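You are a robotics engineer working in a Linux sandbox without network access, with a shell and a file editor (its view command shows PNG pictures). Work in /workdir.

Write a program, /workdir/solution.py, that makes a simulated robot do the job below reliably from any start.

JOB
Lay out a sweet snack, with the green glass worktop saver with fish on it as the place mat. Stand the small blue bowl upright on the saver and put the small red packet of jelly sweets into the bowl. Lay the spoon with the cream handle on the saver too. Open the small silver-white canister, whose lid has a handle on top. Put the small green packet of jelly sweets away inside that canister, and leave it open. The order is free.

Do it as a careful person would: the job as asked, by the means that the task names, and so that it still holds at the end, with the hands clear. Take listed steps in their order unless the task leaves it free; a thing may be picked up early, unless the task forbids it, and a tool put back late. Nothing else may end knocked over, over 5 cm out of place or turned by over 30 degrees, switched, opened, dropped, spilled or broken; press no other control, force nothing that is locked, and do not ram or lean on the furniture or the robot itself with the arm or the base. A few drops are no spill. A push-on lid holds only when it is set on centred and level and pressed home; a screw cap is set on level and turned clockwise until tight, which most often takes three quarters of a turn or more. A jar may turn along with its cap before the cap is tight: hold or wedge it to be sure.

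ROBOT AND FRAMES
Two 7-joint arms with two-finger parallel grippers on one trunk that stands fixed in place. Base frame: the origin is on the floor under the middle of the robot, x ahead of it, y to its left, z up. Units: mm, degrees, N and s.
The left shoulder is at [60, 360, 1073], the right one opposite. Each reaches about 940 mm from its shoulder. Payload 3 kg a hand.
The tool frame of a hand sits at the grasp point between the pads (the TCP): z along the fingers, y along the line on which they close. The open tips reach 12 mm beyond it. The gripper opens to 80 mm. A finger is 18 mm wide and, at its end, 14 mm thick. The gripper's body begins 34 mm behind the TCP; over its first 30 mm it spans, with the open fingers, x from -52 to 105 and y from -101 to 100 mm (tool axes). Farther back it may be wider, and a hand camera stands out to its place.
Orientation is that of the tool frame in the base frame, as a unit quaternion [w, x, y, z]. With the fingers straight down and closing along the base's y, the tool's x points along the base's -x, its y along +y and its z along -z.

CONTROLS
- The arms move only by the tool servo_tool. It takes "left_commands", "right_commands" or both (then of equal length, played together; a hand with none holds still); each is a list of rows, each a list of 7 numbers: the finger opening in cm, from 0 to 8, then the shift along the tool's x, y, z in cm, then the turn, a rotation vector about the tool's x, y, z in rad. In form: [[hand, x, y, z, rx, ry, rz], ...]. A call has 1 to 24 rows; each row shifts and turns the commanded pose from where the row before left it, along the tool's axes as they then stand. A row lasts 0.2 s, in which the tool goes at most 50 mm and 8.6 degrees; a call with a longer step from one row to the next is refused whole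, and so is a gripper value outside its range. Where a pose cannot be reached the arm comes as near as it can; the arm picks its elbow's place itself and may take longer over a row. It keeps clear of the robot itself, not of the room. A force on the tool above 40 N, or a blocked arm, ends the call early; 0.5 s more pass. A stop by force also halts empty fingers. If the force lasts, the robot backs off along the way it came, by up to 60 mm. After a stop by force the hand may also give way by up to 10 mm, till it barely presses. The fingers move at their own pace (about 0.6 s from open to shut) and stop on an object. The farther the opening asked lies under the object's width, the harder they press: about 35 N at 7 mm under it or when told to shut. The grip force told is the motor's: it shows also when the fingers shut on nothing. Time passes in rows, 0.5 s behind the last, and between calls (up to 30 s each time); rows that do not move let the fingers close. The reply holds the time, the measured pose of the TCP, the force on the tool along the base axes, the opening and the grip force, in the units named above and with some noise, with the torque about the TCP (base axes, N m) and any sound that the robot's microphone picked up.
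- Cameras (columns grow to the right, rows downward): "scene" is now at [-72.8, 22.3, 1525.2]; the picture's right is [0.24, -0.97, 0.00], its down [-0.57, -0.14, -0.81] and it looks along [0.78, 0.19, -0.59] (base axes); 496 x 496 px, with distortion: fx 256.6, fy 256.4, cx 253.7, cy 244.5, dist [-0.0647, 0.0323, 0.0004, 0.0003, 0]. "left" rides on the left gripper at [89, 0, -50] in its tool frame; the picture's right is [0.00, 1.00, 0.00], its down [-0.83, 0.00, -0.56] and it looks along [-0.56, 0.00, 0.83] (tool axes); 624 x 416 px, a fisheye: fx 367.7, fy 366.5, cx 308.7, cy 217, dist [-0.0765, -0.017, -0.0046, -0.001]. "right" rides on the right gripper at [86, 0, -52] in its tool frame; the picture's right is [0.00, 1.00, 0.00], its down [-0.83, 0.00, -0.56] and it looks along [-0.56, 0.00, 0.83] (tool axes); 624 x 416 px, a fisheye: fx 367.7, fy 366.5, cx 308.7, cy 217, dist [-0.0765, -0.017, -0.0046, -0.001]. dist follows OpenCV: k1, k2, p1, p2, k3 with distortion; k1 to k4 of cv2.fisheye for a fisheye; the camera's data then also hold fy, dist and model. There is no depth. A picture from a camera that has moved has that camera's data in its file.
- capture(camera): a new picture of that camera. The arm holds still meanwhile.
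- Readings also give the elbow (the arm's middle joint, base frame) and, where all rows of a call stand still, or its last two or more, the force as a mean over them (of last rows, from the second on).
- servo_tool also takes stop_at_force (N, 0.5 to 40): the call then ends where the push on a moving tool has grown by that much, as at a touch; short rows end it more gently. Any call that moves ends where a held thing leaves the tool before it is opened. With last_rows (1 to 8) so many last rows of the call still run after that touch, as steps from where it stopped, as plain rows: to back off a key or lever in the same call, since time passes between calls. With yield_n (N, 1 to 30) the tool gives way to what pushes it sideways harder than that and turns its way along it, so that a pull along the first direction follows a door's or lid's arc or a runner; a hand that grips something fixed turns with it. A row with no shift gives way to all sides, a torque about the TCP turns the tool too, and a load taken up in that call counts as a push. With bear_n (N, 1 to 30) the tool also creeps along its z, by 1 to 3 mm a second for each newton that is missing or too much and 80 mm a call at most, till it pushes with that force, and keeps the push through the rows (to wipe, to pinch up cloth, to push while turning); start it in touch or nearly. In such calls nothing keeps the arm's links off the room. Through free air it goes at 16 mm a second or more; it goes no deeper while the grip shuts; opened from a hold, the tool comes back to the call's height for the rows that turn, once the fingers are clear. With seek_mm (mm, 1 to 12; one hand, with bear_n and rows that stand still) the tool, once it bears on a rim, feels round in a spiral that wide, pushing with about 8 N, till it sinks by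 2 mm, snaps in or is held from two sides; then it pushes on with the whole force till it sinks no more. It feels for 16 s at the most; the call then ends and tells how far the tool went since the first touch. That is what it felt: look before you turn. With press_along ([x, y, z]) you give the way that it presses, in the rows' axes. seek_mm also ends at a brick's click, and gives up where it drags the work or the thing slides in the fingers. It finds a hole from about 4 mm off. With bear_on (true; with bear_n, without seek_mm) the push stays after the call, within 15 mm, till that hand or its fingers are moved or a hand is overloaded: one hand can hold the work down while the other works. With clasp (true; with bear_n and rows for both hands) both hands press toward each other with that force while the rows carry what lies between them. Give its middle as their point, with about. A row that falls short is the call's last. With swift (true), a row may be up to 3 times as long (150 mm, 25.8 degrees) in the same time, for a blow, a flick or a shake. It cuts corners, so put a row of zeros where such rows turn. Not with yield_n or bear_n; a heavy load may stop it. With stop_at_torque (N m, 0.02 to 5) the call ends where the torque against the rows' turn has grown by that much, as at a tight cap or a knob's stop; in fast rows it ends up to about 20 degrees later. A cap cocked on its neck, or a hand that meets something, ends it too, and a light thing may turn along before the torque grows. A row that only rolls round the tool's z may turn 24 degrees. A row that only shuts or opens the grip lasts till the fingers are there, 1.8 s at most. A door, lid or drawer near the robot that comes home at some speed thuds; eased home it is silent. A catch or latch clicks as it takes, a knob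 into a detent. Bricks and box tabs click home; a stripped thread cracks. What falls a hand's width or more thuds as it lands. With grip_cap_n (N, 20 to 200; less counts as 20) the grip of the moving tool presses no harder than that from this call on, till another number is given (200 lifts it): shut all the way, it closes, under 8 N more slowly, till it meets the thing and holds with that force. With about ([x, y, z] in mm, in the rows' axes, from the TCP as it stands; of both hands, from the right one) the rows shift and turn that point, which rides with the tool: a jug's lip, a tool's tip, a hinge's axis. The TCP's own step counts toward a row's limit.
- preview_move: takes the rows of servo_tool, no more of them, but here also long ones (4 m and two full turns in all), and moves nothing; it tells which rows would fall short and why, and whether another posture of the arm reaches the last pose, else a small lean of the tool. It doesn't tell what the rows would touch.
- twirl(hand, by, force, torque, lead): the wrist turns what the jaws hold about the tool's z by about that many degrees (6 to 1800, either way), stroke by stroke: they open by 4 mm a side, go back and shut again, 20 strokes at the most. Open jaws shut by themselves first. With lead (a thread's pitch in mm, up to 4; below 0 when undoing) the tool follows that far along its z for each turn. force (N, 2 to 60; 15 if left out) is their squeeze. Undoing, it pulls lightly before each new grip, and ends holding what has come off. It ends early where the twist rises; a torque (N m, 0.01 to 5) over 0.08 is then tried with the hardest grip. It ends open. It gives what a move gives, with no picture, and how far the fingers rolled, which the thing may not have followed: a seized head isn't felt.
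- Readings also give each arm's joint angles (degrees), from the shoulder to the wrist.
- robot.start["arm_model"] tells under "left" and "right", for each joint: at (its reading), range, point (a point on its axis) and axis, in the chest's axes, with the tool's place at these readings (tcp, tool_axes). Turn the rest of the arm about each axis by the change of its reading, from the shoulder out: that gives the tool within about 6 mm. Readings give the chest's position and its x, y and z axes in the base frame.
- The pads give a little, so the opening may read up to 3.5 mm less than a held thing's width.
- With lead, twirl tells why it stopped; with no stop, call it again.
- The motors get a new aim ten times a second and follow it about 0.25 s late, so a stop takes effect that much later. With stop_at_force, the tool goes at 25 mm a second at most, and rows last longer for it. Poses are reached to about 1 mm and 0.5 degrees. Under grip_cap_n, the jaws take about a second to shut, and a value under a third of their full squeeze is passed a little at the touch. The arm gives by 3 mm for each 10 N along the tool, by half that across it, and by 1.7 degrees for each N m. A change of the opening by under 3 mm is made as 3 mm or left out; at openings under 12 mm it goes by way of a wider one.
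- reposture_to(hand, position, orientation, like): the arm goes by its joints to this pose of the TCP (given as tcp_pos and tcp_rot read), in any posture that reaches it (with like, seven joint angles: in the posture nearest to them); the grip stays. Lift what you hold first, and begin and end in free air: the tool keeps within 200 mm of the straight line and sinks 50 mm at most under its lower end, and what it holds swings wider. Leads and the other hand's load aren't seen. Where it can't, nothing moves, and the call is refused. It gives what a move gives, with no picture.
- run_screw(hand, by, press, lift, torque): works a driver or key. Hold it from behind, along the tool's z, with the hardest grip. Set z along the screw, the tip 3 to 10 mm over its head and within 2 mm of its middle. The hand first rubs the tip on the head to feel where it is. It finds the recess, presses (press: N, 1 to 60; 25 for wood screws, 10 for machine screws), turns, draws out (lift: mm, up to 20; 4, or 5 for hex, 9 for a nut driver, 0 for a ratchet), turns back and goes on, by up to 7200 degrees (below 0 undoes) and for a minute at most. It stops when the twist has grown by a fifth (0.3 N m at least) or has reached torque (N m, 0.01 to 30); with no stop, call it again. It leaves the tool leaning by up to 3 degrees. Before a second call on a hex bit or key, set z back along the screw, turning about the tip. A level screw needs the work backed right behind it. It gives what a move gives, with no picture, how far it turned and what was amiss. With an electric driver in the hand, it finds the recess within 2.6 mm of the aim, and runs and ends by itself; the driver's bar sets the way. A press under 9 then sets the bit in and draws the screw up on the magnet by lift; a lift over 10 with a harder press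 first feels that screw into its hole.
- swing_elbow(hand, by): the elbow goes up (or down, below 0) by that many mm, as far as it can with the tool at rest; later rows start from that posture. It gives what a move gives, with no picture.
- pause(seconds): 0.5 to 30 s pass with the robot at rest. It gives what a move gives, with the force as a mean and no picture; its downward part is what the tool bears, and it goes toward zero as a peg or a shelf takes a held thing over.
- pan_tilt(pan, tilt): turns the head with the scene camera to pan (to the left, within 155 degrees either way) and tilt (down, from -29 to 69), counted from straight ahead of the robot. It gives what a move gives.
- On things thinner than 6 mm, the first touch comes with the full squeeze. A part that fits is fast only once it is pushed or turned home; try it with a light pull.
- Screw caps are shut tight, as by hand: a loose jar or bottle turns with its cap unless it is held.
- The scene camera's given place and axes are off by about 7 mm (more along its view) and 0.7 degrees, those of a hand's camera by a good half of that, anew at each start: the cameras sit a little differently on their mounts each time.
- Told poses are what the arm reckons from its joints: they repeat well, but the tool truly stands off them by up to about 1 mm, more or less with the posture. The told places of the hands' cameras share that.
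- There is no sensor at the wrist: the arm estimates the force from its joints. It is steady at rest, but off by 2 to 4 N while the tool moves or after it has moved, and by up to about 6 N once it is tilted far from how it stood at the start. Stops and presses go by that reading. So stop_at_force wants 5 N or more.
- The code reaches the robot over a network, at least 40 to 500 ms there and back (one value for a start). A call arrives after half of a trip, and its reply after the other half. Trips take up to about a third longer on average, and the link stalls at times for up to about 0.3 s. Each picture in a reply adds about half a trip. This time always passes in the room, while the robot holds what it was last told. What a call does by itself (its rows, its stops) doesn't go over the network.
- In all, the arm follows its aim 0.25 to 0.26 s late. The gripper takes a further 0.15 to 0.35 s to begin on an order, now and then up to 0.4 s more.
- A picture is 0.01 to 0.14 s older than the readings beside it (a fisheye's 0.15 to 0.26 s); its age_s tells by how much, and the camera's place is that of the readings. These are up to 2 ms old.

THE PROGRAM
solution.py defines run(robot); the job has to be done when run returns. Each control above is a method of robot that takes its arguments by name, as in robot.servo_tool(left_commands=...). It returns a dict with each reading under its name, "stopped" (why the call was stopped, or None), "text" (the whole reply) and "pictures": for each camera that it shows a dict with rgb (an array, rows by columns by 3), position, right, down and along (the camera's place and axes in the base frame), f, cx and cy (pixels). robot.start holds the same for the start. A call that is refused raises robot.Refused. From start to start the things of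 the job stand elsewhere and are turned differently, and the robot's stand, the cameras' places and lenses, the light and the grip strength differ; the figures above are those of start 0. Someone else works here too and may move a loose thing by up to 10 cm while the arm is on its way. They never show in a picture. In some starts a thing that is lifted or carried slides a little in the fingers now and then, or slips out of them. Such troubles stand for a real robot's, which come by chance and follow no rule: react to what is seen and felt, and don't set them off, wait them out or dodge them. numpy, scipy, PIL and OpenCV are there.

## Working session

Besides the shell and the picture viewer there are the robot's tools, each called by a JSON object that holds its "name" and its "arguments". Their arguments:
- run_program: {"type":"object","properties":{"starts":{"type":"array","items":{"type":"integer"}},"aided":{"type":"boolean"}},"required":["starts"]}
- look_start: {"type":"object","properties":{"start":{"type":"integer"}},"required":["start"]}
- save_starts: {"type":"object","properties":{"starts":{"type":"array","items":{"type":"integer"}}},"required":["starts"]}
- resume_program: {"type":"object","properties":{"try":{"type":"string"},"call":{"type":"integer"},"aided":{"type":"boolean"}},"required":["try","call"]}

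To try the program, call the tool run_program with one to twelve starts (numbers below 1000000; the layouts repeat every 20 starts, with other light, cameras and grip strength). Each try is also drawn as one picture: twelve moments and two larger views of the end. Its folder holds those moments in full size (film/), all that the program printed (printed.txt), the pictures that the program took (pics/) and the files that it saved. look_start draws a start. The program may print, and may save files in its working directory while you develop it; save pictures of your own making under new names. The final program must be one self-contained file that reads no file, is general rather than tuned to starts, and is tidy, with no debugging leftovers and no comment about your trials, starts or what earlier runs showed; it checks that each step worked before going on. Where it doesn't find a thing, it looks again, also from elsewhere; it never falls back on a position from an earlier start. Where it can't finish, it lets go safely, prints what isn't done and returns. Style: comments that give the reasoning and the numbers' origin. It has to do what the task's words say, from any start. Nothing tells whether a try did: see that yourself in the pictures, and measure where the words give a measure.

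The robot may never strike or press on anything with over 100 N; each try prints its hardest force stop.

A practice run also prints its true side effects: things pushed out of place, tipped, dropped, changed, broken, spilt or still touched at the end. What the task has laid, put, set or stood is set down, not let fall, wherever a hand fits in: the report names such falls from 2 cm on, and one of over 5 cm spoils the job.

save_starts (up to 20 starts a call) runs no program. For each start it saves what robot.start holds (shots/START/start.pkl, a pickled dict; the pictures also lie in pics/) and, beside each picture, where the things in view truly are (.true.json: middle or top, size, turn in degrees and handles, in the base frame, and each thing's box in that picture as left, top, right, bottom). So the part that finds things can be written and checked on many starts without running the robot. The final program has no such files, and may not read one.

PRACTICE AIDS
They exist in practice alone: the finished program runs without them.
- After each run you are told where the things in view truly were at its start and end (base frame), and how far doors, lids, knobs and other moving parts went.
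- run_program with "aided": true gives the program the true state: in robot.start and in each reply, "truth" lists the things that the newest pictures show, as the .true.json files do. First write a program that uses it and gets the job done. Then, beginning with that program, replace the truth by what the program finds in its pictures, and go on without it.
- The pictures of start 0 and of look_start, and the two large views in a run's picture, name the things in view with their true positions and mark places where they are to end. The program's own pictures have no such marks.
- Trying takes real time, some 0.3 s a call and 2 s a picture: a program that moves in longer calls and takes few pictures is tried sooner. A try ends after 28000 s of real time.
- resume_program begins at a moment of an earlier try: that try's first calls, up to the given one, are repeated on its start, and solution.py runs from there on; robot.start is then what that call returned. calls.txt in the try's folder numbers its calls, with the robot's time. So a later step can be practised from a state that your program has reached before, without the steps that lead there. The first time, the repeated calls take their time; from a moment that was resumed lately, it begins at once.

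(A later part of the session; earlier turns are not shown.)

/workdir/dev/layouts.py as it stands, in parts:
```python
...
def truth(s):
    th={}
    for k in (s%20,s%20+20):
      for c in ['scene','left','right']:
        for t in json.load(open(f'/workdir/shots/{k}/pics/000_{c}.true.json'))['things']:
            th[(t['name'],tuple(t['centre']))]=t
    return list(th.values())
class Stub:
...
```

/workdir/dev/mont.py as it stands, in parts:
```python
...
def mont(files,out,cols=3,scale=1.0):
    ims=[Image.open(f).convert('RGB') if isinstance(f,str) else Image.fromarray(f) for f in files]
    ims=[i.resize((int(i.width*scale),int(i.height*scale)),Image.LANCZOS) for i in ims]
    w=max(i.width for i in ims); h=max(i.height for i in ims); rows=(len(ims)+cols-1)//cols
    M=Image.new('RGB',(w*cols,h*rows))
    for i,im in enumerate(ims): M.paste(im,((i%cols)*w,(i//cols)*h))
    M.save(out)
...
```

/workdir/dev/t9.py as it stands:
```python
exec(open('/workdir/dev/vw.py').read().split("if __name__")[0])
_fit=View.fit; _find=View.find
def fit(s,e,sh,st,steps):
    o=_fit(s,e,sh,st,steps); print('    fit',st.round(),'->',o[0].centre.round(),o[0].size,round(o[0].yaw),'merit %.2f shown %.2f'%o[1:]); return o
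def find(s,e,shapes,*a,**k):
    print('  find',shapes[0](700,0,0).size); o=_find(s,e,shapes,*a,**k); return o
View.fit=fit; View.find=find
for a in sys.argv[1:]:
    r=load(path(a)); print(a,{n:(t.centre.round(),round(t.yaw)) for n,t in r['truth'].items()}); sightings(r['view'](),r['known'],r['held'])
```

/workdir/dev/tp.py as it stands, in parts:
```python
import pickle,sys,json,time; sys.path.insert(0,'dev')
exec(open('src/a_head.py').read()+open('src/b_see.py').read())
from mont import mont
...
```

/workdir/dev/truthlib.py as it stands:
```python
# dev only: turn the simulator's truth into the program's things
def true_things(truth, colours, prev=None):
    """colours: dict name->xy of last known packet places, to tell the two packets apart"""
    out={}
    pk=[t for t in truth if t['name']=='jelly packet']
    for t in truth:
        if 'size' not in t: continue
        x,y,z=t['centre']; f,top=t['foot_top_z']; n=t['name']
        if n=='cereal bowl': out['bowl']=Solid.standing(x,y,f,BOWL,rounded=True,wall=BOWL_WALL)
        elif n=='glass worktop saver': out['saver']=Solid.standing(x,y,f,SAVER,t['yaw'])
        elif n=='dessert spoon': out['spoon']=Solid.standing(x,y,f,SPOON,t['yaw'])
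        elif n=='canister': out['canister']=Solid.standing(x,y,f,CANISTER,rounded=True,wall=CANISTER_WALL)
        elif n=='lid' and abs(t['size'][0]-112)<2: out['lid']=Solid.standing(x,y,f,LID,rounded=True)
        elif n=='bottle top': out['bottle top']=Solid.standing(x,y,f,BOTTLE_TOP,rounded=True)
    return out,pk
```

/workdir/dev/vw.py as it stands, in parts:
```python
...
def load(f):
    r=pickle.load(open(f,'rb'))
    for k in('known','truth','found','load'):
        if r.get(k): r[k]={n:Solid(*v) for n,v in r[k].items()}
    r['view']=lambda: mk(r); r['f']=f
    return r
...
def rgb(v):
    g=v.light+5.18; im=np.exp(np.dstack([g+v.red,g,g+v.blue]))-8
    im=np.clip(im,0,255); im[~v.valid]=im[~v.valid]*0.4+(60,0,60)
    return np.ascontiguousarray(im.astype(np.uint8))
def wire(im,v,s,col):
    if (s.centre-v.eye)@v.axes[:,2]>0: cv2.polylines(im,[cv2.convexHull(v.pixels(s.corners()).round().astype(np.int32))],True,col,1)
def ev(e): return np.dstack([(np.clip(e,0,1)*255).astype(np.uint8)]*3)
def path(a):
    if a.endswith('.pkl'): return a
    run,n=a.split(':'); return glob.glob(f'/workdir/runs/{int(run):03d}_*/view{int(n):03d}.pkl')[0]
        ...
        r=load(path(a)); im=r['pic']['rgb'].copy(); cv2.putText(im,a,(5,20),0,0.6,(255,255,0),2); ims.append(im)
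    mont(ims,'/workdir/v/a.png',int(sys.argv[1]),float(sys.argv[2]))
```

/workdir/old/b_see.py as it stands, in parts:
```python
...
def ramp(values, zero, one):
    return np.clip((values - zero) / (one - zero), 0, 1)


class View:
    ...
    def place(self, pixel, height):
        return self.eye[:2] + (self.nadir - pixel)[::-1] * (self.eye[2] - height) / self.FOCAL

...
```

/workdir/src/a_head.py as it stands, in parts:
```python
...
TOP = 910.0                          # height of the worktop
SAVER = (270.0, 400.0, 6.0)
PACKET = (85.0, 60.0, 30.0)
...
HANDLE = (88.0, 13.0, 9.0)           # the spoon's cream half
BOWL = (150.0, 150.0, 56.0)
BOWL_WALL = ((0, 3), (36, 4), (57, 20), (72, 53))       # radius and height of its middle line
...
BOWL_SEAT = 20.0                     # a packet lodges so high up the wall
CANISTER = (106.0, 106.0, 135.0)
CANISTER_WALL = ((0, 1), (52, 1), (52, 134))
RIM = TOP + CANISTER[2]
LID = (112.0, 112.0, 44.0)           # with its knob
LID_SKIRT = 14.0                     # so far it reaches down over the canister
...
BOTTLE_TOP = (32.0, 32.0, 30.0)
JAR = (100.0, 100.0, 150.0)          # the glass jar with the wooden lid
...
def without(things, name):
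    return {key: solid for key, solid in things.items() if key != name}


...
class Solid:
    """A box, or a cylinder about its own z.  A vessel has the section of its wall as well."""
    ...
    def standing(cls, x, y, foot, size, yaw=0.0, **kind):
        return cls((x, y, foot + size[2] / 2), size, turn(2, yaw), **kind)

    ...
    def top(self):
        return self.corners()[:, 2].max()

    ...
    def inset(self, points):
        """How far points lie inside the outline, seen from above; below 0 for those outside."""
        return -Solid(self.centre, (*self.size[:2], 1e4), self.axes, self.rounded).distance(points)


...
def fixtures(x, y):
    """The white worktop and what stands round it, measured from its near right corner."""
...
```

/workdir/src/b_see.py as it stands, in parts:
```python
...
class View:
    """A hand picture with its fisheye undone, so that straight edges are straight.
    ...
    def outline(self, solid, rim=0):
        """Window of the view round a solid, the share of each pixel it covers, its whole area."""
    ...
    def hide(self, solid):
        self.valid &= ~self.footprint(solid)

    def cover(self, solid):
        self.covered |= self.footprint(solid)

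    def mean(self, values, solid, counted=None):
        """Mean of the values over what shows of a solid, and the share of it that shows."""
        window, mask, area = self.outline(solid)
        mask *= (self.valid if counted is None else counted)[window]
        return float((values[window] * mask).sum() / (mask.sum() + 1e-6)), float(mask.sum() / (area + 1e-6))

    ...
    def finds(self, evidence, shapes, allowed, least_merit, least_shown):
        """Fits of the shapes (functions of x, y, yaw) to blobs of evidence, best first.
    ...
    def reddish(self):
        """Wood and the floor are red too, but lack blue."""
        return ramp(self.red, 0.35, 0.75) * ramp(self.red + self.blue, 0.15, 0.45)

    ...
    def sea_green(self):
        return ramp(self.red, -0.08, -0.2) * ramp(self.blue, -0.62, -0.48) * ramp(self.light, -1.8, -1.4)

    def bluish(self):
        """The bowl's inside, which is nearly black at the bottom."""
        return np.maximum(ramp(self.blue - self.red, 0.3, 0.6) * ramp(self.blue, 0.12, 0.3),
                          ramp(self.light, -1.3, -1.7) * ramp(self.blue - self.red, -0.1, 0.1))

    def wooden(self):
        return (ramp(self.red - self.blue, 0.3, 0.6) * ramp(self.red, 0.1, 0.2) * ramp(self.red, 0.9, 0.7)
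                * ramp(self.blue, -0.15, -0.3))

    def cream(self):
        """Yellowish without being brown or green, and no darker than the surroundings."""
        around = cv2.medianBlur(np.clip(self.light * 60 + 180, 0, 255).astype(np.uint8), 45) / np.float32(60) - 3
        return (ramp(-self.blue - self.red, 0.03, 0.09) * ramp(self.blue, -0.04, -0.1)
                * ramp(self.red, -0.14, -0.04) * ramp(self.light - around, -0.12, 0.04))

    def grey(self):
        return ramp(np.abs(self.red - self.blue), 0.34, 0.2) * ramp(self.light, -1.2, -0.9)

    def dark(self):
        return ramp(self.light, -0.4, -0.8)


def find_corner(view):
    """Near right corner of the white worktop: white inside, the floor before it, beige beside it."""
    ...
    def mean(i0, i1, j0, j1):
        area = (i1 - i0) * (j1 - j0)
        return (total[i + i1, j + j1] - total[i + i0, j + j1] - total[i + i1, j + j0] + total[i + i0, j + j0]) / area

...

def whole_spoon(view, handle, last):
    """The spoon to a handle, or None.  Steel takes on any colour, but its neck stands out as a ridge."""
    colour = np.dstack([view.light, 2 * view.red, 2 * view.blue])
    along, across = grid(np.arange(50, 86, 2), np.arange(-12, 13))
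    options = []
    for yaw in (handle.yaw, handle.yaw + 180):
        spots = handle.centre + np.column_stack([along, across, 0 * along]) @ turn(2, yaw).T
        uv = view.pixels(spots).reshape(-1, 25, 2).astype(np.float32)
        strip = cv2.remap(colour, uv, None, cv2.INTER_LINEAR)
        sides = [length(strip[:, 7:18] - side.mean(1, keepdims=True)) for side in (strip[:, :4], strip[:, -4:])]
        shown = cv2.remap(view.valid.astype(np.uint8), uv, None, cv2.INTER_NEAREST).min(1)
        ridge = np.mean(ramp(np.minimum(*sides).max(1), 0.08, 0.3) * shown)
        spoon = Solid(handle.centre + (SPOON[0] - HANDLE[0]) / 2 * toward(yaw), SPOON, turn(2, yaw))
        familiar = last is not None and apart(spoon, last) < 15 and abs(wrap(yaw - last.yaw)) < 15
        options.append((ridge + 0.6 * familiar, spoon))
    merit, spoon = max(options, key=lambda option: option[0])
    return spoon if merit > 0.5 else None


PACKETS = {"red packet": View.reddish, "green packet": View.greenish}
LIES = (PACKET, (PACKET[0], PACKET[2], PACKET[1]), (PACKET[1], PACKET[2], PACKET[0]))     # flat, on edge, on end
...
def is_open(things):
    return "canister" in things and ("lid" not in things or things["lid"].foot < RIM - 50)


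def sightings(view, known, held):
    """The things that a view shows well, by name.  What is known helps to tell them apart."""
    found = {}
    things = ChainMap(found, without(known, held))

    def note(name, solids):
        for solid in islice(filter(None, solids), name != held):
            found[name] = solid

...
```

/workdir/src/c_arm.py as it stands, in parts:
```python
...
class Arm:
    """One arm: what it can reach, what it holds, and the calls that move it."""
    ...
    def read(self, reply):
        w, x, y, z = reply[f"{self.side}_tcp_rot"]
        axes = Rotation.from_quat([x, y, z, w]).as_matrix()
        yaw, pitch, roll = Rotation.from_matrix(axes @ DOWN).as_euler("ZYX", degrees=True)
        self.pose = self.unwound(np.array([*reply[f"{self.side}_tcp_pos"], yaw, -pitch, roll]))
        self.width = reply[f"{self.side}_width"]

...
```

```bash
cd /workdir; sed -i 's/View.find$/View.finds/; s/View.find=find/View.finds=find/' dev/t9.py; python3 dev/t9.py 8:7 8:37 8:77 8:114 2>&1 | grep -v '^$' | cut -c1-150; cat > dev/t8.py <<'EOF'
exec(open('/workdir/dev/vw.py').read().split("if __name__")[0])
ims=[]
for arg in sys.argv[1:]:
    a,*es=arg.split(',')
    r=load(path(a)); v=r['view'](); im=rgb(v); f=sightings(r['view'](),r['known'],r['held'])
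    for n,s in (r['truth'] or {}).items(): wire(im,v,s,(255,255,0))
    for n,s in f.items():
        if n not in fixtures(0,0): wire(im,v,s,(255,0,255))
    cv2.putText(im,a,(5,20),0,0.6,(255,255,0),2)
    ims+=[im[:520]]+[ev(getattr(v,e)()*v.valid)[:520] for e in es]
mont(ims,'/workdir/v/a.png',min(len(ims),2 if len(ims)<7 else 3),1 if len(ims)<7 else 0.8)
EOF
python3 dev/t8.py 8:37,wooden 8:77,bluish 8:114,bluish
```

```text
8:7 {'bowl': (array([870., 340., 938.]), 0), 'saver': (array([655., 335., 913.]), 0), 'spoon': (array([609., -31., 914.]), -168), 'canister': (array([
  find [270. 400.   6.]
    fit [655. 341. 180.] -> [655. 341. 913.] [270. 400.   6.] 180 merit 0.97 shown 0.92
  find [147. 147.   1.]
    fit [871. 346.] -> [870. 344. 966.] [147. 147.   1.] 0 merit 0.96 shown 1.00
    fit [1001.  476.] -> [1123.  436.  966.] [147. 147.   1.] 0 merit -0.01 shown 0.00
  find [103. 103.   1.]
  find [85. 60. 30.]
    fit [678.  92. 114.] -> [654.  71. 940.] [85. 30. 60.] -147 merit 0.72 shown 0.24
    fit [678.  92. 174.] -> [656.  71. 940.] [85. 30. 60.] -144 merit 0.72 shown 0.26
    fit [678.  92. 234.] -> [654.  71. 940.] [85. 30. 60.] -147 merit 0.72 shown 0.25
    fit [678.  98. 114.] -> [659.  91. 952.] [60. 30. 85.] -154 merit 0.82 shown 0.30
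    fit [678.  98. 174.] -> [660.  92. 952.] [60. 30. 85.] -154 merit 0.82 shown 0.31
    fit [678.  98. 234.] -> [659.  89. 952.] [60. 30. 85.] -148 merit 0.82 shown 0.29
  find [85. 60. 30.]
    fit [ 595. -136.   68.] -> [ 572. -109.  925.] [85. 60. 30.] 134 merit 0.76 shown 0.40
    fit [ 595. -136.  128.] -> [ 571. -109.  925.] [85. 60. 30.] 135 merit 0.76 shown 0.40
    fit [ 595. -136.  188.] -> [ 569. -111.  925.] [85. 60. 30.] -169 merit 0.49 shown 0.35
    fit [ 598. -122.   68.] -> [ 593. -101.  940.] [85. 30. 60.] 50 merit 0.61 shown 0.73
    fit [ 598. -122.  128.] -> [577. -84. 940.] [85. 30. 60.] 125 merit 0.52 shown 0.35
    fit [ 598. -122.  188.] -> [577. -84. 940.] [85. 30. 60.] 125 merit 0.52 shown 0.35
    fit [ 601. -110.   68.] -> [586. -73. 952.] [60. 30. 85.] 122 merit 0.50 shown 0.40
    fit [ 601. -110.  128.] -> [585. -73. 952.] [60. 30. 85.] 122 merit 0.50 shown 0.39
    fit [ 601. -110.  188.] -> [585. -73. 952.] [60. 30. 85.] 123 merit 0.50 shown 0.39
  find [88. 13.  9.]
    fit [657. -18.  12.] -> [654. -18. 914.] [88. 13.  9.] 10 merit 0.81 shown 0.84
    fit [1020.  615.   36.] -> [1022.  609.  914.] [88. 13.  9.] 38 merit 0.59 shown 1.03
    fit [1092.  605.   34.] -> [1101.  625.  914.] [88. 13.  9.] 61 merit 0.54 shown 0.58
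  find [32. 32. 30.]
    fit [768. 168.] -> [767. 169. 931.] [32. 32. 30.] 0 merit 0.93 shown 1.01
  find [100. 100.  20.]
    fit [547. 358.] -> [ 517.  369. 1050.] [100. 100.  20.] 0 merit 0.50 shown 0.42
    fit [699. 555.] -> [ 701.  567. 1050.] [100. 100.  20.] 0 merit 0.42 shown 1.01
    fit [957. 220.] -> [ 950.  224. 1050.] [100. 100.  20.] 0 merit 0.99 shown 0.90
  find [21. 21.  6.]
    fit [813. -54.] -> [ 813.  -54. 1069.] [21. 21.  6.] 0 merit 0.91 shown 0.59
    fit [849. 666.] -> [ 848.  663. 1069.] [21. 21.  6.] 0 merit 0.37 shown 1.02
    fit [956. 506.] -> [ 954.  512. 1069.] [21. 21.  6.] 0 merit 0.54 shown 0.94
    fit [1032.   95.] -> [1035.  114. 1069.] [21. 21.  6.] 0 merit 0.51 shown 0.53
8:37 {'bowl': (array([676., 403., 944.]), 0), 'saver': (array([655., 335., 913.]), 0), 'spoon': (array([655., 241., 920.]), 180), 'canister': (array([
  find [270. 400.   6.]
    fit [655. 341.   0.] -> [654. 341. 913.] [270. 400.   6.] 0 merit 0.94 shown 0.80
  find [147. 147.   1.]
    fit [678. 406.] -> [677. 407. 972.] [147. 147.   1.] 0 merit 0.80 shown 1.01
  find [103. 103.   1.]
  find [85. 60. 30.]
    fit [653.  72.  28.] -> [654.  75. 925.] [85. 60. 30.] 27 merit 0.89 shown 1.01
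    fit [653.  72.  88.] -> [654.  75. 925.] [85. 60. 30.] 27 merit 0.89 shown 1.01
    fit [653.  72. 148.] -> [654.  75. 925.] [85. 60. 30.] -152 merit 0.89 shown 1.01
    fit [653.  83.  28.] -> [654.  87. 940.] [85. 30. 60.] 24 merit 0.83 shown 1.01
    fit [653.  83.  88.] -> [654.  87. 940.] [85. 30. 60.] 24 merit 0.83 shown 1.01
    fit [653.  83. 148.] -> [654.  87. 940.] [85. 30. 60.] -155 merit 0.83 shown 1.01
    fit [653.  93.  28.] -> [654. 105. 952.] [60. 30. 85.] 28 merit 0.66 shown 1.01
    fit [653.  93.  88.] -> [654. 105. 952.] [60. 30. 85.] -152 merit 0.66 shown 1.01
    fit [653.  93. 148.] -> [654. 105. 952.] [60. 30. 85.] -152 merit 0.66 shown 1.01
  find [85. 60. 30.]
    fit [ 581. -128.   48.] -> [ 578. -140.  925.] [85. 60. 30.] 63 merit 0.68 shown 0.79
    fit [ 581. -128.  108.] -> [ 578. -140.  925.] [85. 60. 30.] 63 merit 0.68 shown 0.79
    fit [ 581. -128.  168.] -> [ 577. -141.  925.] [85. 60. 30.] -117 merit 0.68 shown 0.79
    fit [ 583. -110.   48.] -> [ 573. -130.  940.] [85. 30. 60.] 50 merit 0.64 shown 0.66
    fit [ 583. -110.  108.] -> [ 574. -130.  940.] [85. 30. 60.] 51 merit 0.64 shown 0.66
    fit [ 583. -110.  168.] -> [ 574. -130.  940.] [85. 30. 60.] -130 merit 0.64 shown 0.66
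    fit [585. -96.  48.] -> [ 578. -123.  952.] [60. 30. 85.] 46 merit 0.55 shown 0.56
    fit [585. -96. 108.] -> [ 579. -122.  952.] [60. 30. 85.] -134 merit 0.56 shown 0.57
    fit [585. -96. 168.] -> [ 579. -123.  952.] [60. 30. 85.] -134 merit 0.56 shown 0.56
  find [88. 13.  9.]
    fit [702. 245.   0.] -> [701. 245. 920.] [88. 13.  9.] 0 merit 0.91 shown 1.02
    fit [1026.  578.   81.] -> [1021.  581.  914.] [88. 13.  9.] 70 merit 0.46 shown 1.00
    fit [ 919. 1159.   12.] -> [ 916. 1160.  914.] [88. 13.  9.] -2 merit 0.45 shown 1.00
  find [32. 32. 30.]
    fit [768. 169.] -> [767. 170. 931.] [32. 32. 30.] 0 merit 0.89 shown 1.01
  find [100. 100.  20.]
    fit [537. 394.] -> [ 507.  397. 1050.] [100. 100.  20.] 0 merit 0.62 shown 0.43
    fit [691. 587.] -> [ 689.  609. 1050.] [100. 100.  20.] 0 merit 0.39 shown 1.01
    fit [957. 219.] -> [ 952.  224. 1050.] [100. 100.  20.] 0 merit 0.99 shown 0.87
    fit [1063.  189.] -> [ 952.  224. 1050.] [100. 100.  20.] 0 merit 0.98 shown 0.87
  find [21. 21.  6.]
    fit [561. 133.] -> [ 555.  129. 1069.] [21. 21.  6.] 0 merit 0.20 shown 0.80
    fit [560. 509.] -> [ 565.  510. 1069.] [21. 21.  6.] 0 merit 0.64 shown 1.01
8:77 {'bowl': (array([678., 403., 944.]), 0), 'saver': (array([655., 335., 913.]), 0), 'spoon': (array([655., 241., 920.]), 180), 'canister': (array([
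  find [270. 400.   6.]
    fit [656. 344. 180.] -> [656. 341. 913.] [270. 400.   6.] 180 merit 0.89 shown 0.90
  find [147. 147.   1.]
    fit [676. 381.] -> [678. 404. 972.] [147. 147.   1.] 0 merit 0.59 shown 1.01
  find [103. 103.   1.]
  find [85. 60. 30.]
    fit [683. 446.  30.] -> [687. 448. 931.] [85. 60. 30.] 32 merit 0.78 shown 0.99
    fit [683. 446.  90.] -> [684. 448. 931.] [85. 60. 30.] 153 merit 0.65 shown 0.88
    fit [683. 446. 150.] -> [684. 448. 931.] [85. 60. 30.] 152 merit 0.65 shown 0.88
    fit [682. 431.  30.] -> [677. 406. 966.] [85. 30. 60.] 27 merit 0.86 shown 0.93
    fit [682. 431.  90.] -> [677. 407. 966.] [85. 30. 60.] -153 merit 0.86 shown 0.93
    fit [682. 431. 150.] -> [677. 406. 966.] [85. 30. 60.] -154 merit 0.86 shown 0.93
    fit [680. 418.  30.] -> [677. 382. 978.] [60. 30. 85.] 24 merit 0.74 shown 0.82
    fit [680. 418.  90.] -> [676. 391. 978.] [60. 30. 85.] 155 merit 0.71 shown 0.77
    fit [680. 418. 150.] -> [676. 390. 978.] [60. 30. 85.] 155 merit 0.71 shown 0.77
  find [85. 60. 30.]
    fit [665.   7.  10.] -> [675.   9. 940.] [85. 30. 60.] 9 merit 0.63 shown 1.02
    fit [665.   7.  70.] -> [675.   9. 940.] [85. 30. 60.] 10 merit 0.63 shown 1.02
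    fit [665.   7. 130.] -> [675.   9. 940.] [85. 30. 60.] -171 merit 0.63 shown 1.02
    fit [664.   7.  10.] -> [663.   6. 952.] [60. 30. 85.] 11 merit 0.79 shown 1.01
    fit [664.   7.  70.] -> [663.   6. 952.] [60. 30. 85.] 10 merit 0.79 shown 1.01
    fit [664.   7. 130.] -> [663.   6. 952.] [60. 30. 85.] -169 merit 0.79 shown 1.01
  find [88. 13.  9.]
    fit [702. 247. 179.] -> [703. 247. 920.] [88. 13.  9.] -180 merit 0.87 shown 1.02
    fit [987. 623.  62.] -> [996. 639. 914.] [88. 13.  9.] 63 merit 0.65 shown 0.62
  find [32. 32. 30.]
    fit [768. 170.] -> [767. 169. 931.] [32. 32. 30.] 0 merit 0.91 shown 1.01
  find [100. 100.  20.]
    fit [952. 230.] -> [ 957.  227. 1050.] [100. 100.  20.] 0 merit 0.97 shown 0.89
  find [21. 21.  6.]
    fit [752. 546.] -> [746. 555. 948.] [21. 21.  6.] 0 merit 0.50 shown 0.26
    fit [882. -74.] -> [884. -75. 948.] [21. 21.  6.] 0 merit 0.94 shown 1.02
8:114 {'bowl': (array([678., 403., 944.]), 0), 'saver': (array([655., 335., 913.]), 0), 'spoon': (array([655., 241., 920.]), 180), 'canister': (array(
  find [270. 400.   6.]
    fit [656. 341.   0.] -> [656. 341. 913.] [270. 400.   6.] 0 merit 0.92 shown 0.98
  find [147. 147.   1.]
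    fit [678. 403.] -> [678. 408. 972.] [147. 147.   1.] 0 merit 0.69 shown 1.01
    fit [ 853. -132.] -> [ 851. -150.  966.] [147. 147.   1.] 0 merit 0.84 shown 0.51
  find [103. 103.   1.]
  find [85. 60. 30.]
    fit [685. 416.  30.] -> [684. 415. 931.] [85. 60. 30.] 24 merit 0.68 shown 1.01
    fit [685. 416.  90.] -> [683. 414. 931.] [85. 60. 30.] 24 merit 0.68 shown 1.01
    fit [685. 416. 150.] -> [683. 414. 931.] [85. 60. 30.] -156 merit 0.67 shown 1.01
  find [60. 30. 85.]
  find [88. 13.  9.]
    fit [702. 246. 179.] -> [702. 246. 920.] [88. 13.  9.] 179 merit 0.94 shown 1.03
    fit [679. 771.  29.] -> [704. 793. 914.] [88. 13.  9.] 46 merit 0.40 shown 1.02
  find [32. 32. 30.]
    fit [768. 169.] -> [767. 170. 931.] [32. 32. 30.] 0 merit 0.91 shown 1.01
  find [100. 100.  20.]
    fit [685. 570.] -> [ 685.  585. 1050.] [100. 100.  20.] 0 merit 0.39 shown 1.01
    fit [944. 214.] -> [ 950.  222. 1050.] [100. 100.  20.] 0 merit 0.98 shown 0.72
  find [21. 21.  6.]
    fit [965. 721.] -> [967. 721. 948.] [21. 21.  6.] 0 merit 0.33 shown 1.02
```

View /workdir/v/a.png

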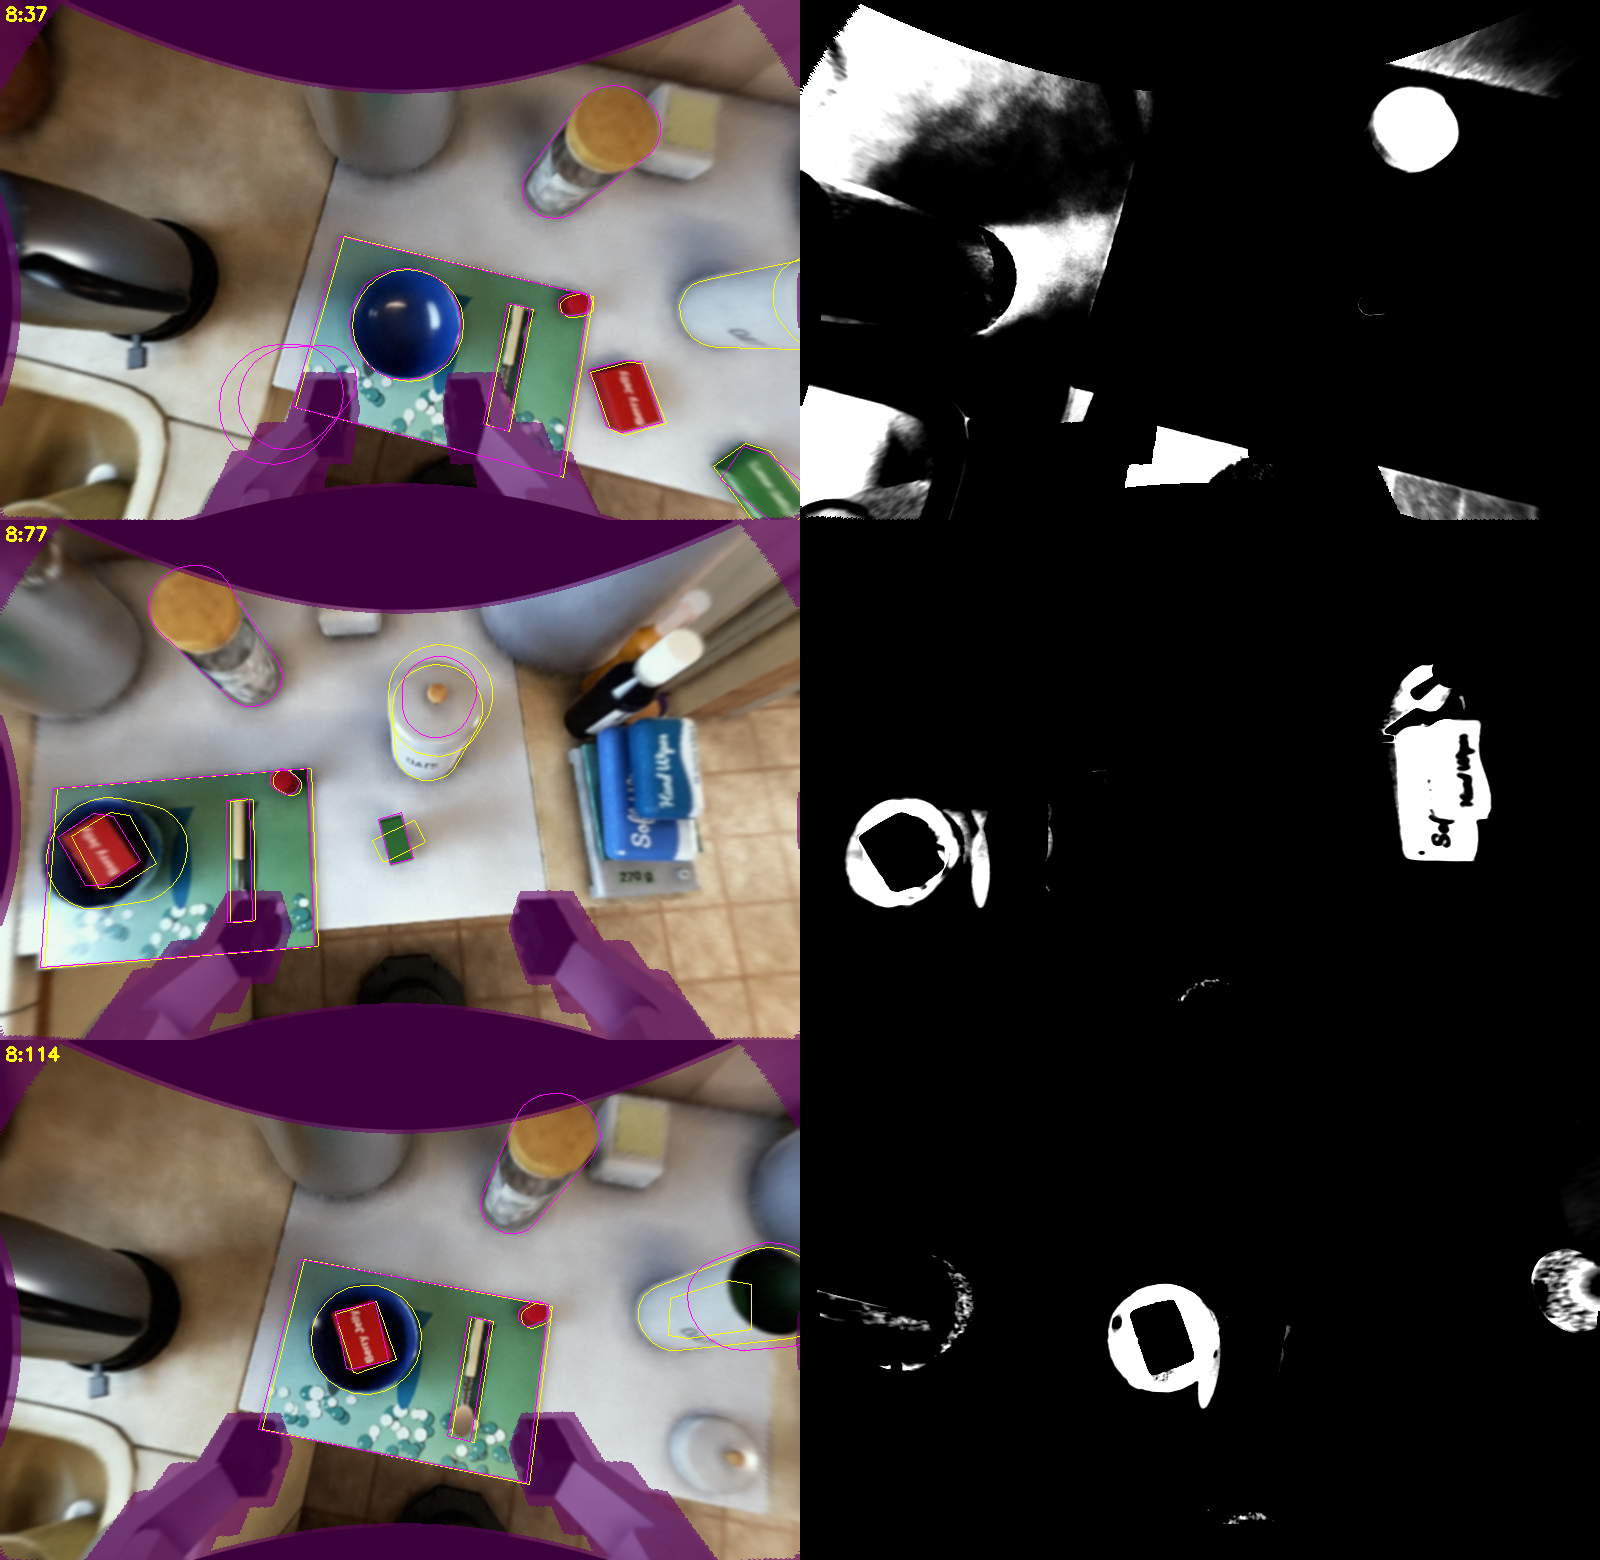

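```bash
cd /workdir; cat > dev/t10.py <<'EOF'
exec(open('/workdir/dev/layouts.py').read().split("if __name__")[0])
exec(open('/workdir/dev/truthlib.py').read())
np.set_printoptions(suppress=True,linewidth=200,precision=2)
for s in range(0,40,2):
    d=pickle.load(open(f'/workdir/shots/{s}/start.pkl','rb')); th,_=true_things(truth(s),None)
    a=Arm(Stub(d),'left'); v=View(d['pictures']['left'],a.pose,80,a.camera_shift)
    b=th['bowl']; m=Solid((*b.centre[:2],b.top),(135,135,1),rounded=True); w,k,_=v.outline(m); k=(k>0.9)&v.valid[w]
    sv=th['saver']; f=Solid(sv.centre+sv.axes@(0,0,3),(70,14,1),sv.axes); w2,k2,_=v.outline(f); k2=(k2>0.9)&v.valid[w2]
    q=lambda x,w,k: np.percentile(x[w][k],[10,50,90]) if k.sum()>10 else None
    print(s,'bowl L',q(v.light,w,k),'R',q(v.red,w,k),'B',q(v.blue,w,k),'B+R',q(v.blue+v.red,w,k),'| fish',[np.round(np.median(x[w2][k2]),2) if k2.sum()>10 else None for x in (v.light,v.red,v.blue)])
EOF
python3 dev/t10.py
```

```text
0 bowl L [-2.16 -1.37 -0.48] R [-0.72 -0.31 -0.08] B [0.25 0.64 0.86] B+R [0.02 0.25 0.39] | fish [np.float32(-0.68), np.float32(-1.24), np.float32(0.39)]
2 bowl L [-2.15 -1.3  -0.65] R [-0.6  -0.29 -0.09] B [0.23 0.49 0.85] B+R [0.08 0.19 0.3 ] | fish [np.float32(-0.94), np.float32(-1.23), np.float32(0.29)]
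4 bowl L [-1.99 -1.26 -0.44] R [-0.78 -0.35 -0.07] B [0.24 0.63 0.93] B+R [0.03 0.22 0.35] | fish [np.float32(-0.84), np.float32(-1.35), np.float32(0.42)]
6 bowl L [-1.99 -1.41 -0.42] R [-0.87 -0.39 -0.11] B [0.23 0.65 0.96] B+R [-0.01  0.21  0.34] | fish [np.float32(-0.79), np.float32(-1.23), np.float32(0.38)]
8 bowl L [-2.32 -1.5  -0.4 ] R [-0.81 -0.37 -0.11] B [0.18 0.7  0.94] B+R [-0.02  0.21  0.43] | fish [np.float32(-0.69), np.float32(-1.32), np.float32(0.39)]
10 bowl L [-1.86 -1.2  -0.51] R [-0.85 -0.39 -0.12] B [0.31 0.63 0.93] B+R [0.01 0.19 0.33] | fish [np.float32(-0.76), np.float32(-1.31), np.float32(0.4)]
12 bowl L [-2.   -1.36 -0.5 ] R [-0.82 -0.38 -0.14] B [0.29 0.68 0.97] B+R [0.01 0.24 0.36] | fish [np.float32(-0.7), np.float32(-1.35), np.float32(0.4)]
14 bowl L [-2.33 -1.71 -0.89] R [-0.52 -0.38 -0.15] B [0.37 0.65 0.96] B+R [0.14 0.25 0.53] | fish [np.float32(-0.97), np.float32(-1.15), np.float32(0.3)]
16 bowl L [-1.74 -1.2  -0.27] R [-0.81 -0.36 -0.02] B [0.19 0.56 0.83] B+R [-0.02  0.16  0.27] | fish [np.float32(-0.86), np.float32(-1.29), np.float32(0.39)]
18 bowl L [-2.18 -1.49 -0.74] R [-0.68 -0.3  -0.08] B [0.26 0.57 0.93] B+R [0.08 0.26 0.37] | fish [np.float32(-0.88), np.float32(-1.24), np.float32(0.35)]
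20 bowl L [-2.11 -1.44 -0.47] R [-0.74 -0.4  -0.15] B [0.27 0.71 0.98] B+R [0.02 0.26 0.39] | fish [np.float32(-0.66), np.float32(-1.29), np.float32(0.41)]
22 bowl L [-2.09 -1.32 -0.41] R [-0.75 -0.35 -0.14] B [0.25 0.59 0.96] B+R [0.04 0.23 0.33] | fish [np.float32(-0.75), np.float32(-1.16), np.float32(0.36)]
24 bowl L [-2.44 -1.59 -0.62] R [-0.67 -0.26 -0.1 ] B [0.23 0.63 0.97] B+R [0.05 0.28 0.56] | fish [np.float32(-0.84), np.float32(-1.26), np.float32(0.33)]
26 bowl L [-2.38 -1.62 -0.67] R [-0.77 -0.3  -0.09] B [0.24 0.62 0.94] B+R [-0.    0.26  0.46] | fish [np.float32(-0.81), np.float32(-1.16), np.float32(0.32)]
28 bowl L [-1.95 -1.35 -0.35] R [-0.84 -0.41 -0.1 ] B [0.22 0.66 0.95] B+R [-0.02  0.21  0.36] | fish [np.float32(-0.72), np.float32(-1.33), np.float32(0.45)]
30 bowl L [-2.24 -1.56 -0.6 ] R [-0.75 -0.36 -0.16] B [0.28 0.65 1.  ] B+R [0.07 0.26 0.44] | fish [np.float32(-0.81), np.float32(-1.38), np.float32(0.36)]
32 bowl L [-2.06 -1.29 -0.31] R [-0.78 -0.34 -0.1 ] B [0.21 0.65 0.91] B+R [-0.02  0.23  0.39] | fish [np.float32(-0.65), np.float32(-1.36), np.float32(0.41)]
34 bowl L [-2.32 -1.69 -1.09] R [-0.49 -0.3  -0.09] B [0.29 0.56 0.88] B+R [0.15 0.23 0.46] | fish [np.float32(-1.13), np.float32(-1.26), np.float32(0.28)]
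36 bowl L [-2.24 -1.58 -0.71] R [-0.66 -0.37 -0.13] B [0.3  0.64 0.99] B+R [0.1  0.25 0.48] | fish [np.float32(-0.86), np.float32(-1.31), np.float32(0.36)]
38 bowl L [-2.21 -1.45 -0.46] R [-0.67 -0.29 -0.09] B [0.19 0.57 0.86] B+R [0.02 0.22 0.34] | fish [np.float32(-0.82), np.float32(-1.23), np.float32(0.29)]
```

```bash
cd /workdir; python3 - <<'EOF'
p='src/b_see.py'; s=open(p).read()
a=s.index("    def bluish("); b=s.index("    def wooden(")
s=s[:a]+'''    def navy(self):
        """The bowl's inside, which is nearly black at the bottom.  The saver's blue fish has less red."""
        tinge = np.where(self.light < -1.3, 0.25, 0.0)
        return ramp(self.blue - self.red + tinge, 0.3, 0.6) * ramp(self.blue + self.red, -0.45, -0.2)

'''+s[b:]
s=s.replace('''        return ramp(self.light, -0.4, -0.8)
''','''        return ramp(self.light, -0.4, -0.8) * ramp(self.blue - self.red, 0.6, 0.3)
''')
s=s.replace("ramp(np.abs(self.red - self.blue), 0.34, 0.2) * ramp(self.light, -1.2, -0.9)","ramp(np.abs(self.red - self.blue), 0.3, 0.18) * ramp(self.light, -1.2, -0.9)")
a=s.index("def sightings(")
s=s[:a]+'''def sightings(view, known, held, lost):
    """The things that a view shows well, by name.  Unless lost, each is sought near its last place."""
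    found = {}
    things = ChainMap(found, without(known, held))

    def over(name, x, y, beyond=0.0):
        return name in things and things[name].inset(np.array([x, y, TOP])) > -beyond

    def seek(name, evidence, shapes, least_merit, least_shown, whole=lambda part: part):
        def allowed(x, y):
            if name in known and name not in lost:
                return over(name, x, y, 110)
            return over("worktop", x, y, 100 * (name in PACKETS))     # the beige tops beside it would mislead

        if name != held:
            parts = view.finds(evidence, shapes, allowed, least_merit, least_shown)
            found.update((name, solid) for solid in islice(filter(None, map(whole, parts)), 1))

    def ground(x, y):
        return TOP + SAVER[2] * over("saver", x, y)

    def bed(x, y):
        return things["bowl"].foot + BOWL_SEAT if over("bowl", x, y, -35) else ground(x, y)

    def box(size, floor=ground):
        return lambda x, y, yaw: Solid.standing(x, y, floor(x, y), size, yaw)

    def disc(diameter, height, floor=lambda x, y: TOP, thickness=1):
        size = (diameter, diameter, thickness)
        return lambda x, y, yaw: Solid.standing(x, y, floor(x, y) + height - thickness, size, rounded=True)

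    def drum(size, wall=None):
        return lambda top: Solid.standing(*top.centre[:2], top.top - size[2], size, rounded=True, wall=wall)

    def face(solid):
        return Solid((*solid.centre[:2], solid.top), (*solid.size[:2] - 8, 1), rounded=True)

    def lid_under(knob):
        lid = Solid.standing(*knob.centre[:2], knob.top + 3 - LID[2], LID, rounded=True)
        greyness, shown = view.mean(view.grey(), face(lid))
        return lid if greyness > 0.75 and shown > 0.5 else None

    if "worktop" not in known:
        corner = find_corner(view)
        if corner is None:
            return found
        found.update(fixtures(*corner))

    # Tall things first, as they may hide the others.  A load hides most of the vessel under it.
    wooden, least_shown = view.wooden(), 0.2 if held in PACKETS else 0.65
    if "canister" in known:
        seek("canister", view.dark(), [disc(103, CANISTER[2])], 0.6, least_shown, drum(CANISTER, CANISTER_WALL))
    lidless = "canister" in found or is_open(things)      # the knob alone would not tell its height
    knob = disc(21, LID[2] - 3, ground if lidless else lambda x, y: RIM - LID_SKIRT, 6)
    seek("lid", wooden, [knob], 0.6, 0.9, lid_under)
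    if "lid" in found and not lidless:
        found["canister"] = Solid.standing(*found["lid"].centre[:2], TOP, CANISTER, rounded=True, wall=CANISTER_WALL)
    seek("jar", wooden, [disc(JAR[0], JAR[2], thickness=20)], 0.75, 0.6, drum(JAR))
    for name in {"canister", "lid", "jar"} & things.keys():
        view.cover(things[name])
    seek("bowl", view.navy(), [disc(147, BOWL[2], ground)], 0.6, least_shown, drum(BOWL, BOWL_WALL))
    if "bowl" in things:
        view.cover(things["bowl"])
    seek("saver", view.sea_green(), [box(SAVER, lambda x, y: TOP)], 0.6, 0.7)

    # A packet fills nearly a third of the bowl's mouth, and at least a twentieth of the canister's.
    for name, vessel, share in (("red packet", "bowl", 0.15), ("green packet", "canister", 0.03)):
        evidence = PACKETS[name](view)
        if name != held and vessel in found and view.mean(evidence, face(found[vessel]))[0] > share:
            found[name] = Solid(found[vessel].centre, (PACKET[1], PACKET[1], PACKET[2]), rounded=True)
        else:
            lies = sorted(LIES, key=lambda lie: name in known and lie != tuple(known[name].size))
            seek(name, evidence, [box(lie, bed) for lie in lies], 0.65, 0.7)
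    seek("spoon", view.cream(), [box(HANDLE)], 0.55, 0.75, partial(whole_spoon, view, known.get("spoon")))
    if "red packet" in things:        # a corner of it could pass for the bottle top
        view.hide(things["red packet"])
    seek("bottle top", view.reddish(), [disc(BOTTLE_TOP[0], 30, ground, 30)], 0.7, 0.9)
    return found
'''
s=s.replace("def whole_spoon(view, handle, last):","def whole_spoon(view, last, handle):")
open(p,'w').write(s)
EOF
sed -i "s/r\['known'\],r\['held'\])/r['known'],r['held'],r.get('lost',set()))/" dev/ev.py dev/t8.py dev/t9.py
python3 dev/ev.py 8 | cut -c1-250; python3 dev/t8.py 8:54,navy 8:103,dark
```

```text
008:004 z1280 : saver 4,6 -1d | bowl 4,-2 | spoon -0,3 -0d | red p 1,4 -2d | green 1,3 -1d | lid 2,-0 | canis 2,-0 | bottl at [768 167 931] | jar at [958 222 985] | corner [6. 3.]
008:007 z1281 : saver -0,6 -0d | bowl 1,4 | spoon -1,5 -2d | [lid missed 1.0] | [canis missed 1.0] | bottl 2,4 | jar at [955 222 985]
008:010 z1014 : spoon -0,2 -1d | red p 0,3 -1d | green -2,1 -1d
008:022 z1279 : saver 1,5 0d | bowl 1,4 | spoon 0,4 -0d | red p 2,4 -1d | green 2,3 8d | [lid missed 1.0] | [canis missed 1.0] | bottl 2,4
008:025 z1042 : bowl -2,3 | spoon -3,1 -2d | jar at [959 215 985]
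008:037 z1280 : saver -1,6 0d | bowl 0,5 | spoon -0,4 0d | red p 2,5 -1d | green!! 1,-11 17d | bottl 2,5 | jar at [953 224 985]
008:040 z1021 : red p -0,2 -0d
008:047 z1280 : saver 1,6 0d | bowl 2,4 | spoon 1,5 1d | red p 3,4 -0d | lid 2,3 | canis 2,3 | bottl 3,5
008:049 z1021 : red p -0,2 -1d
008:054 z1016 red packet: bowl 3,4 | spoon -1,2 0d
008:061 z1279 : saver 0,5 -0d | bowl -0,5 | spoon -1,4 -0d | red p!! -3,2,z-7 | green!! 1,-11 18d | bottl 2,5 | jar at [953 224 985]
008:064 z992 : green 1,3 0d
008:070 z998 green packet: [canis missed 0.9]
008:077 z1280 : saver 1,6 -0d | bowl 1,3 | spoon 2,6 0d | red p!! -2,0,z-7 | green 3,3 80d | lid!! 74,-20,z-121 | [canis missed 1.0] | bottl 2,4 | jar at [958 227 985]
008:081 z1153 : spoon 1,4 -1d | green 3,5 80d | lid 1,0 | canis 1,0 | bottl 2,1
008:093 z1280 : saver 3,6 -1d | [bowl missed 1.0] | spoon 2,4 -0d | red p!! 1,42,z-20 5d | green 2,2 72d | canis 1,0 | bottl 2,2 | jar at [956 223 985]
008:096 z1075 : green -0,-1 78d | lid 0,0 | bottl 2,0
008:098 z1075 : spoon 2,1 1d | green 0,1 79d | lid 1,1 | [bottl missed 0.8]
008:103 z1150 green packet: spoon -0,5 -1d | canis 2,1 | bottl 2,2
008:111 z1280 : saver 3,6 -1d | [bowl missed 1.0] | spoon 2,4 0d | red p!! -1,42,z-20 6d | green!! 2,9,z22 | canis 1,1 | bottl 2,3 | jar at [956 223 985]
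008:114 z1279 : saver 1,6 0d | bowl -0,6 | spoon 0,5 -1d | red p!! -3,3,z-7 | [green missed 1.0] | [canis missed 0.9] | bottl 2,5 | jar at [956 221 985]
views 24 bad 9 missed 11
```

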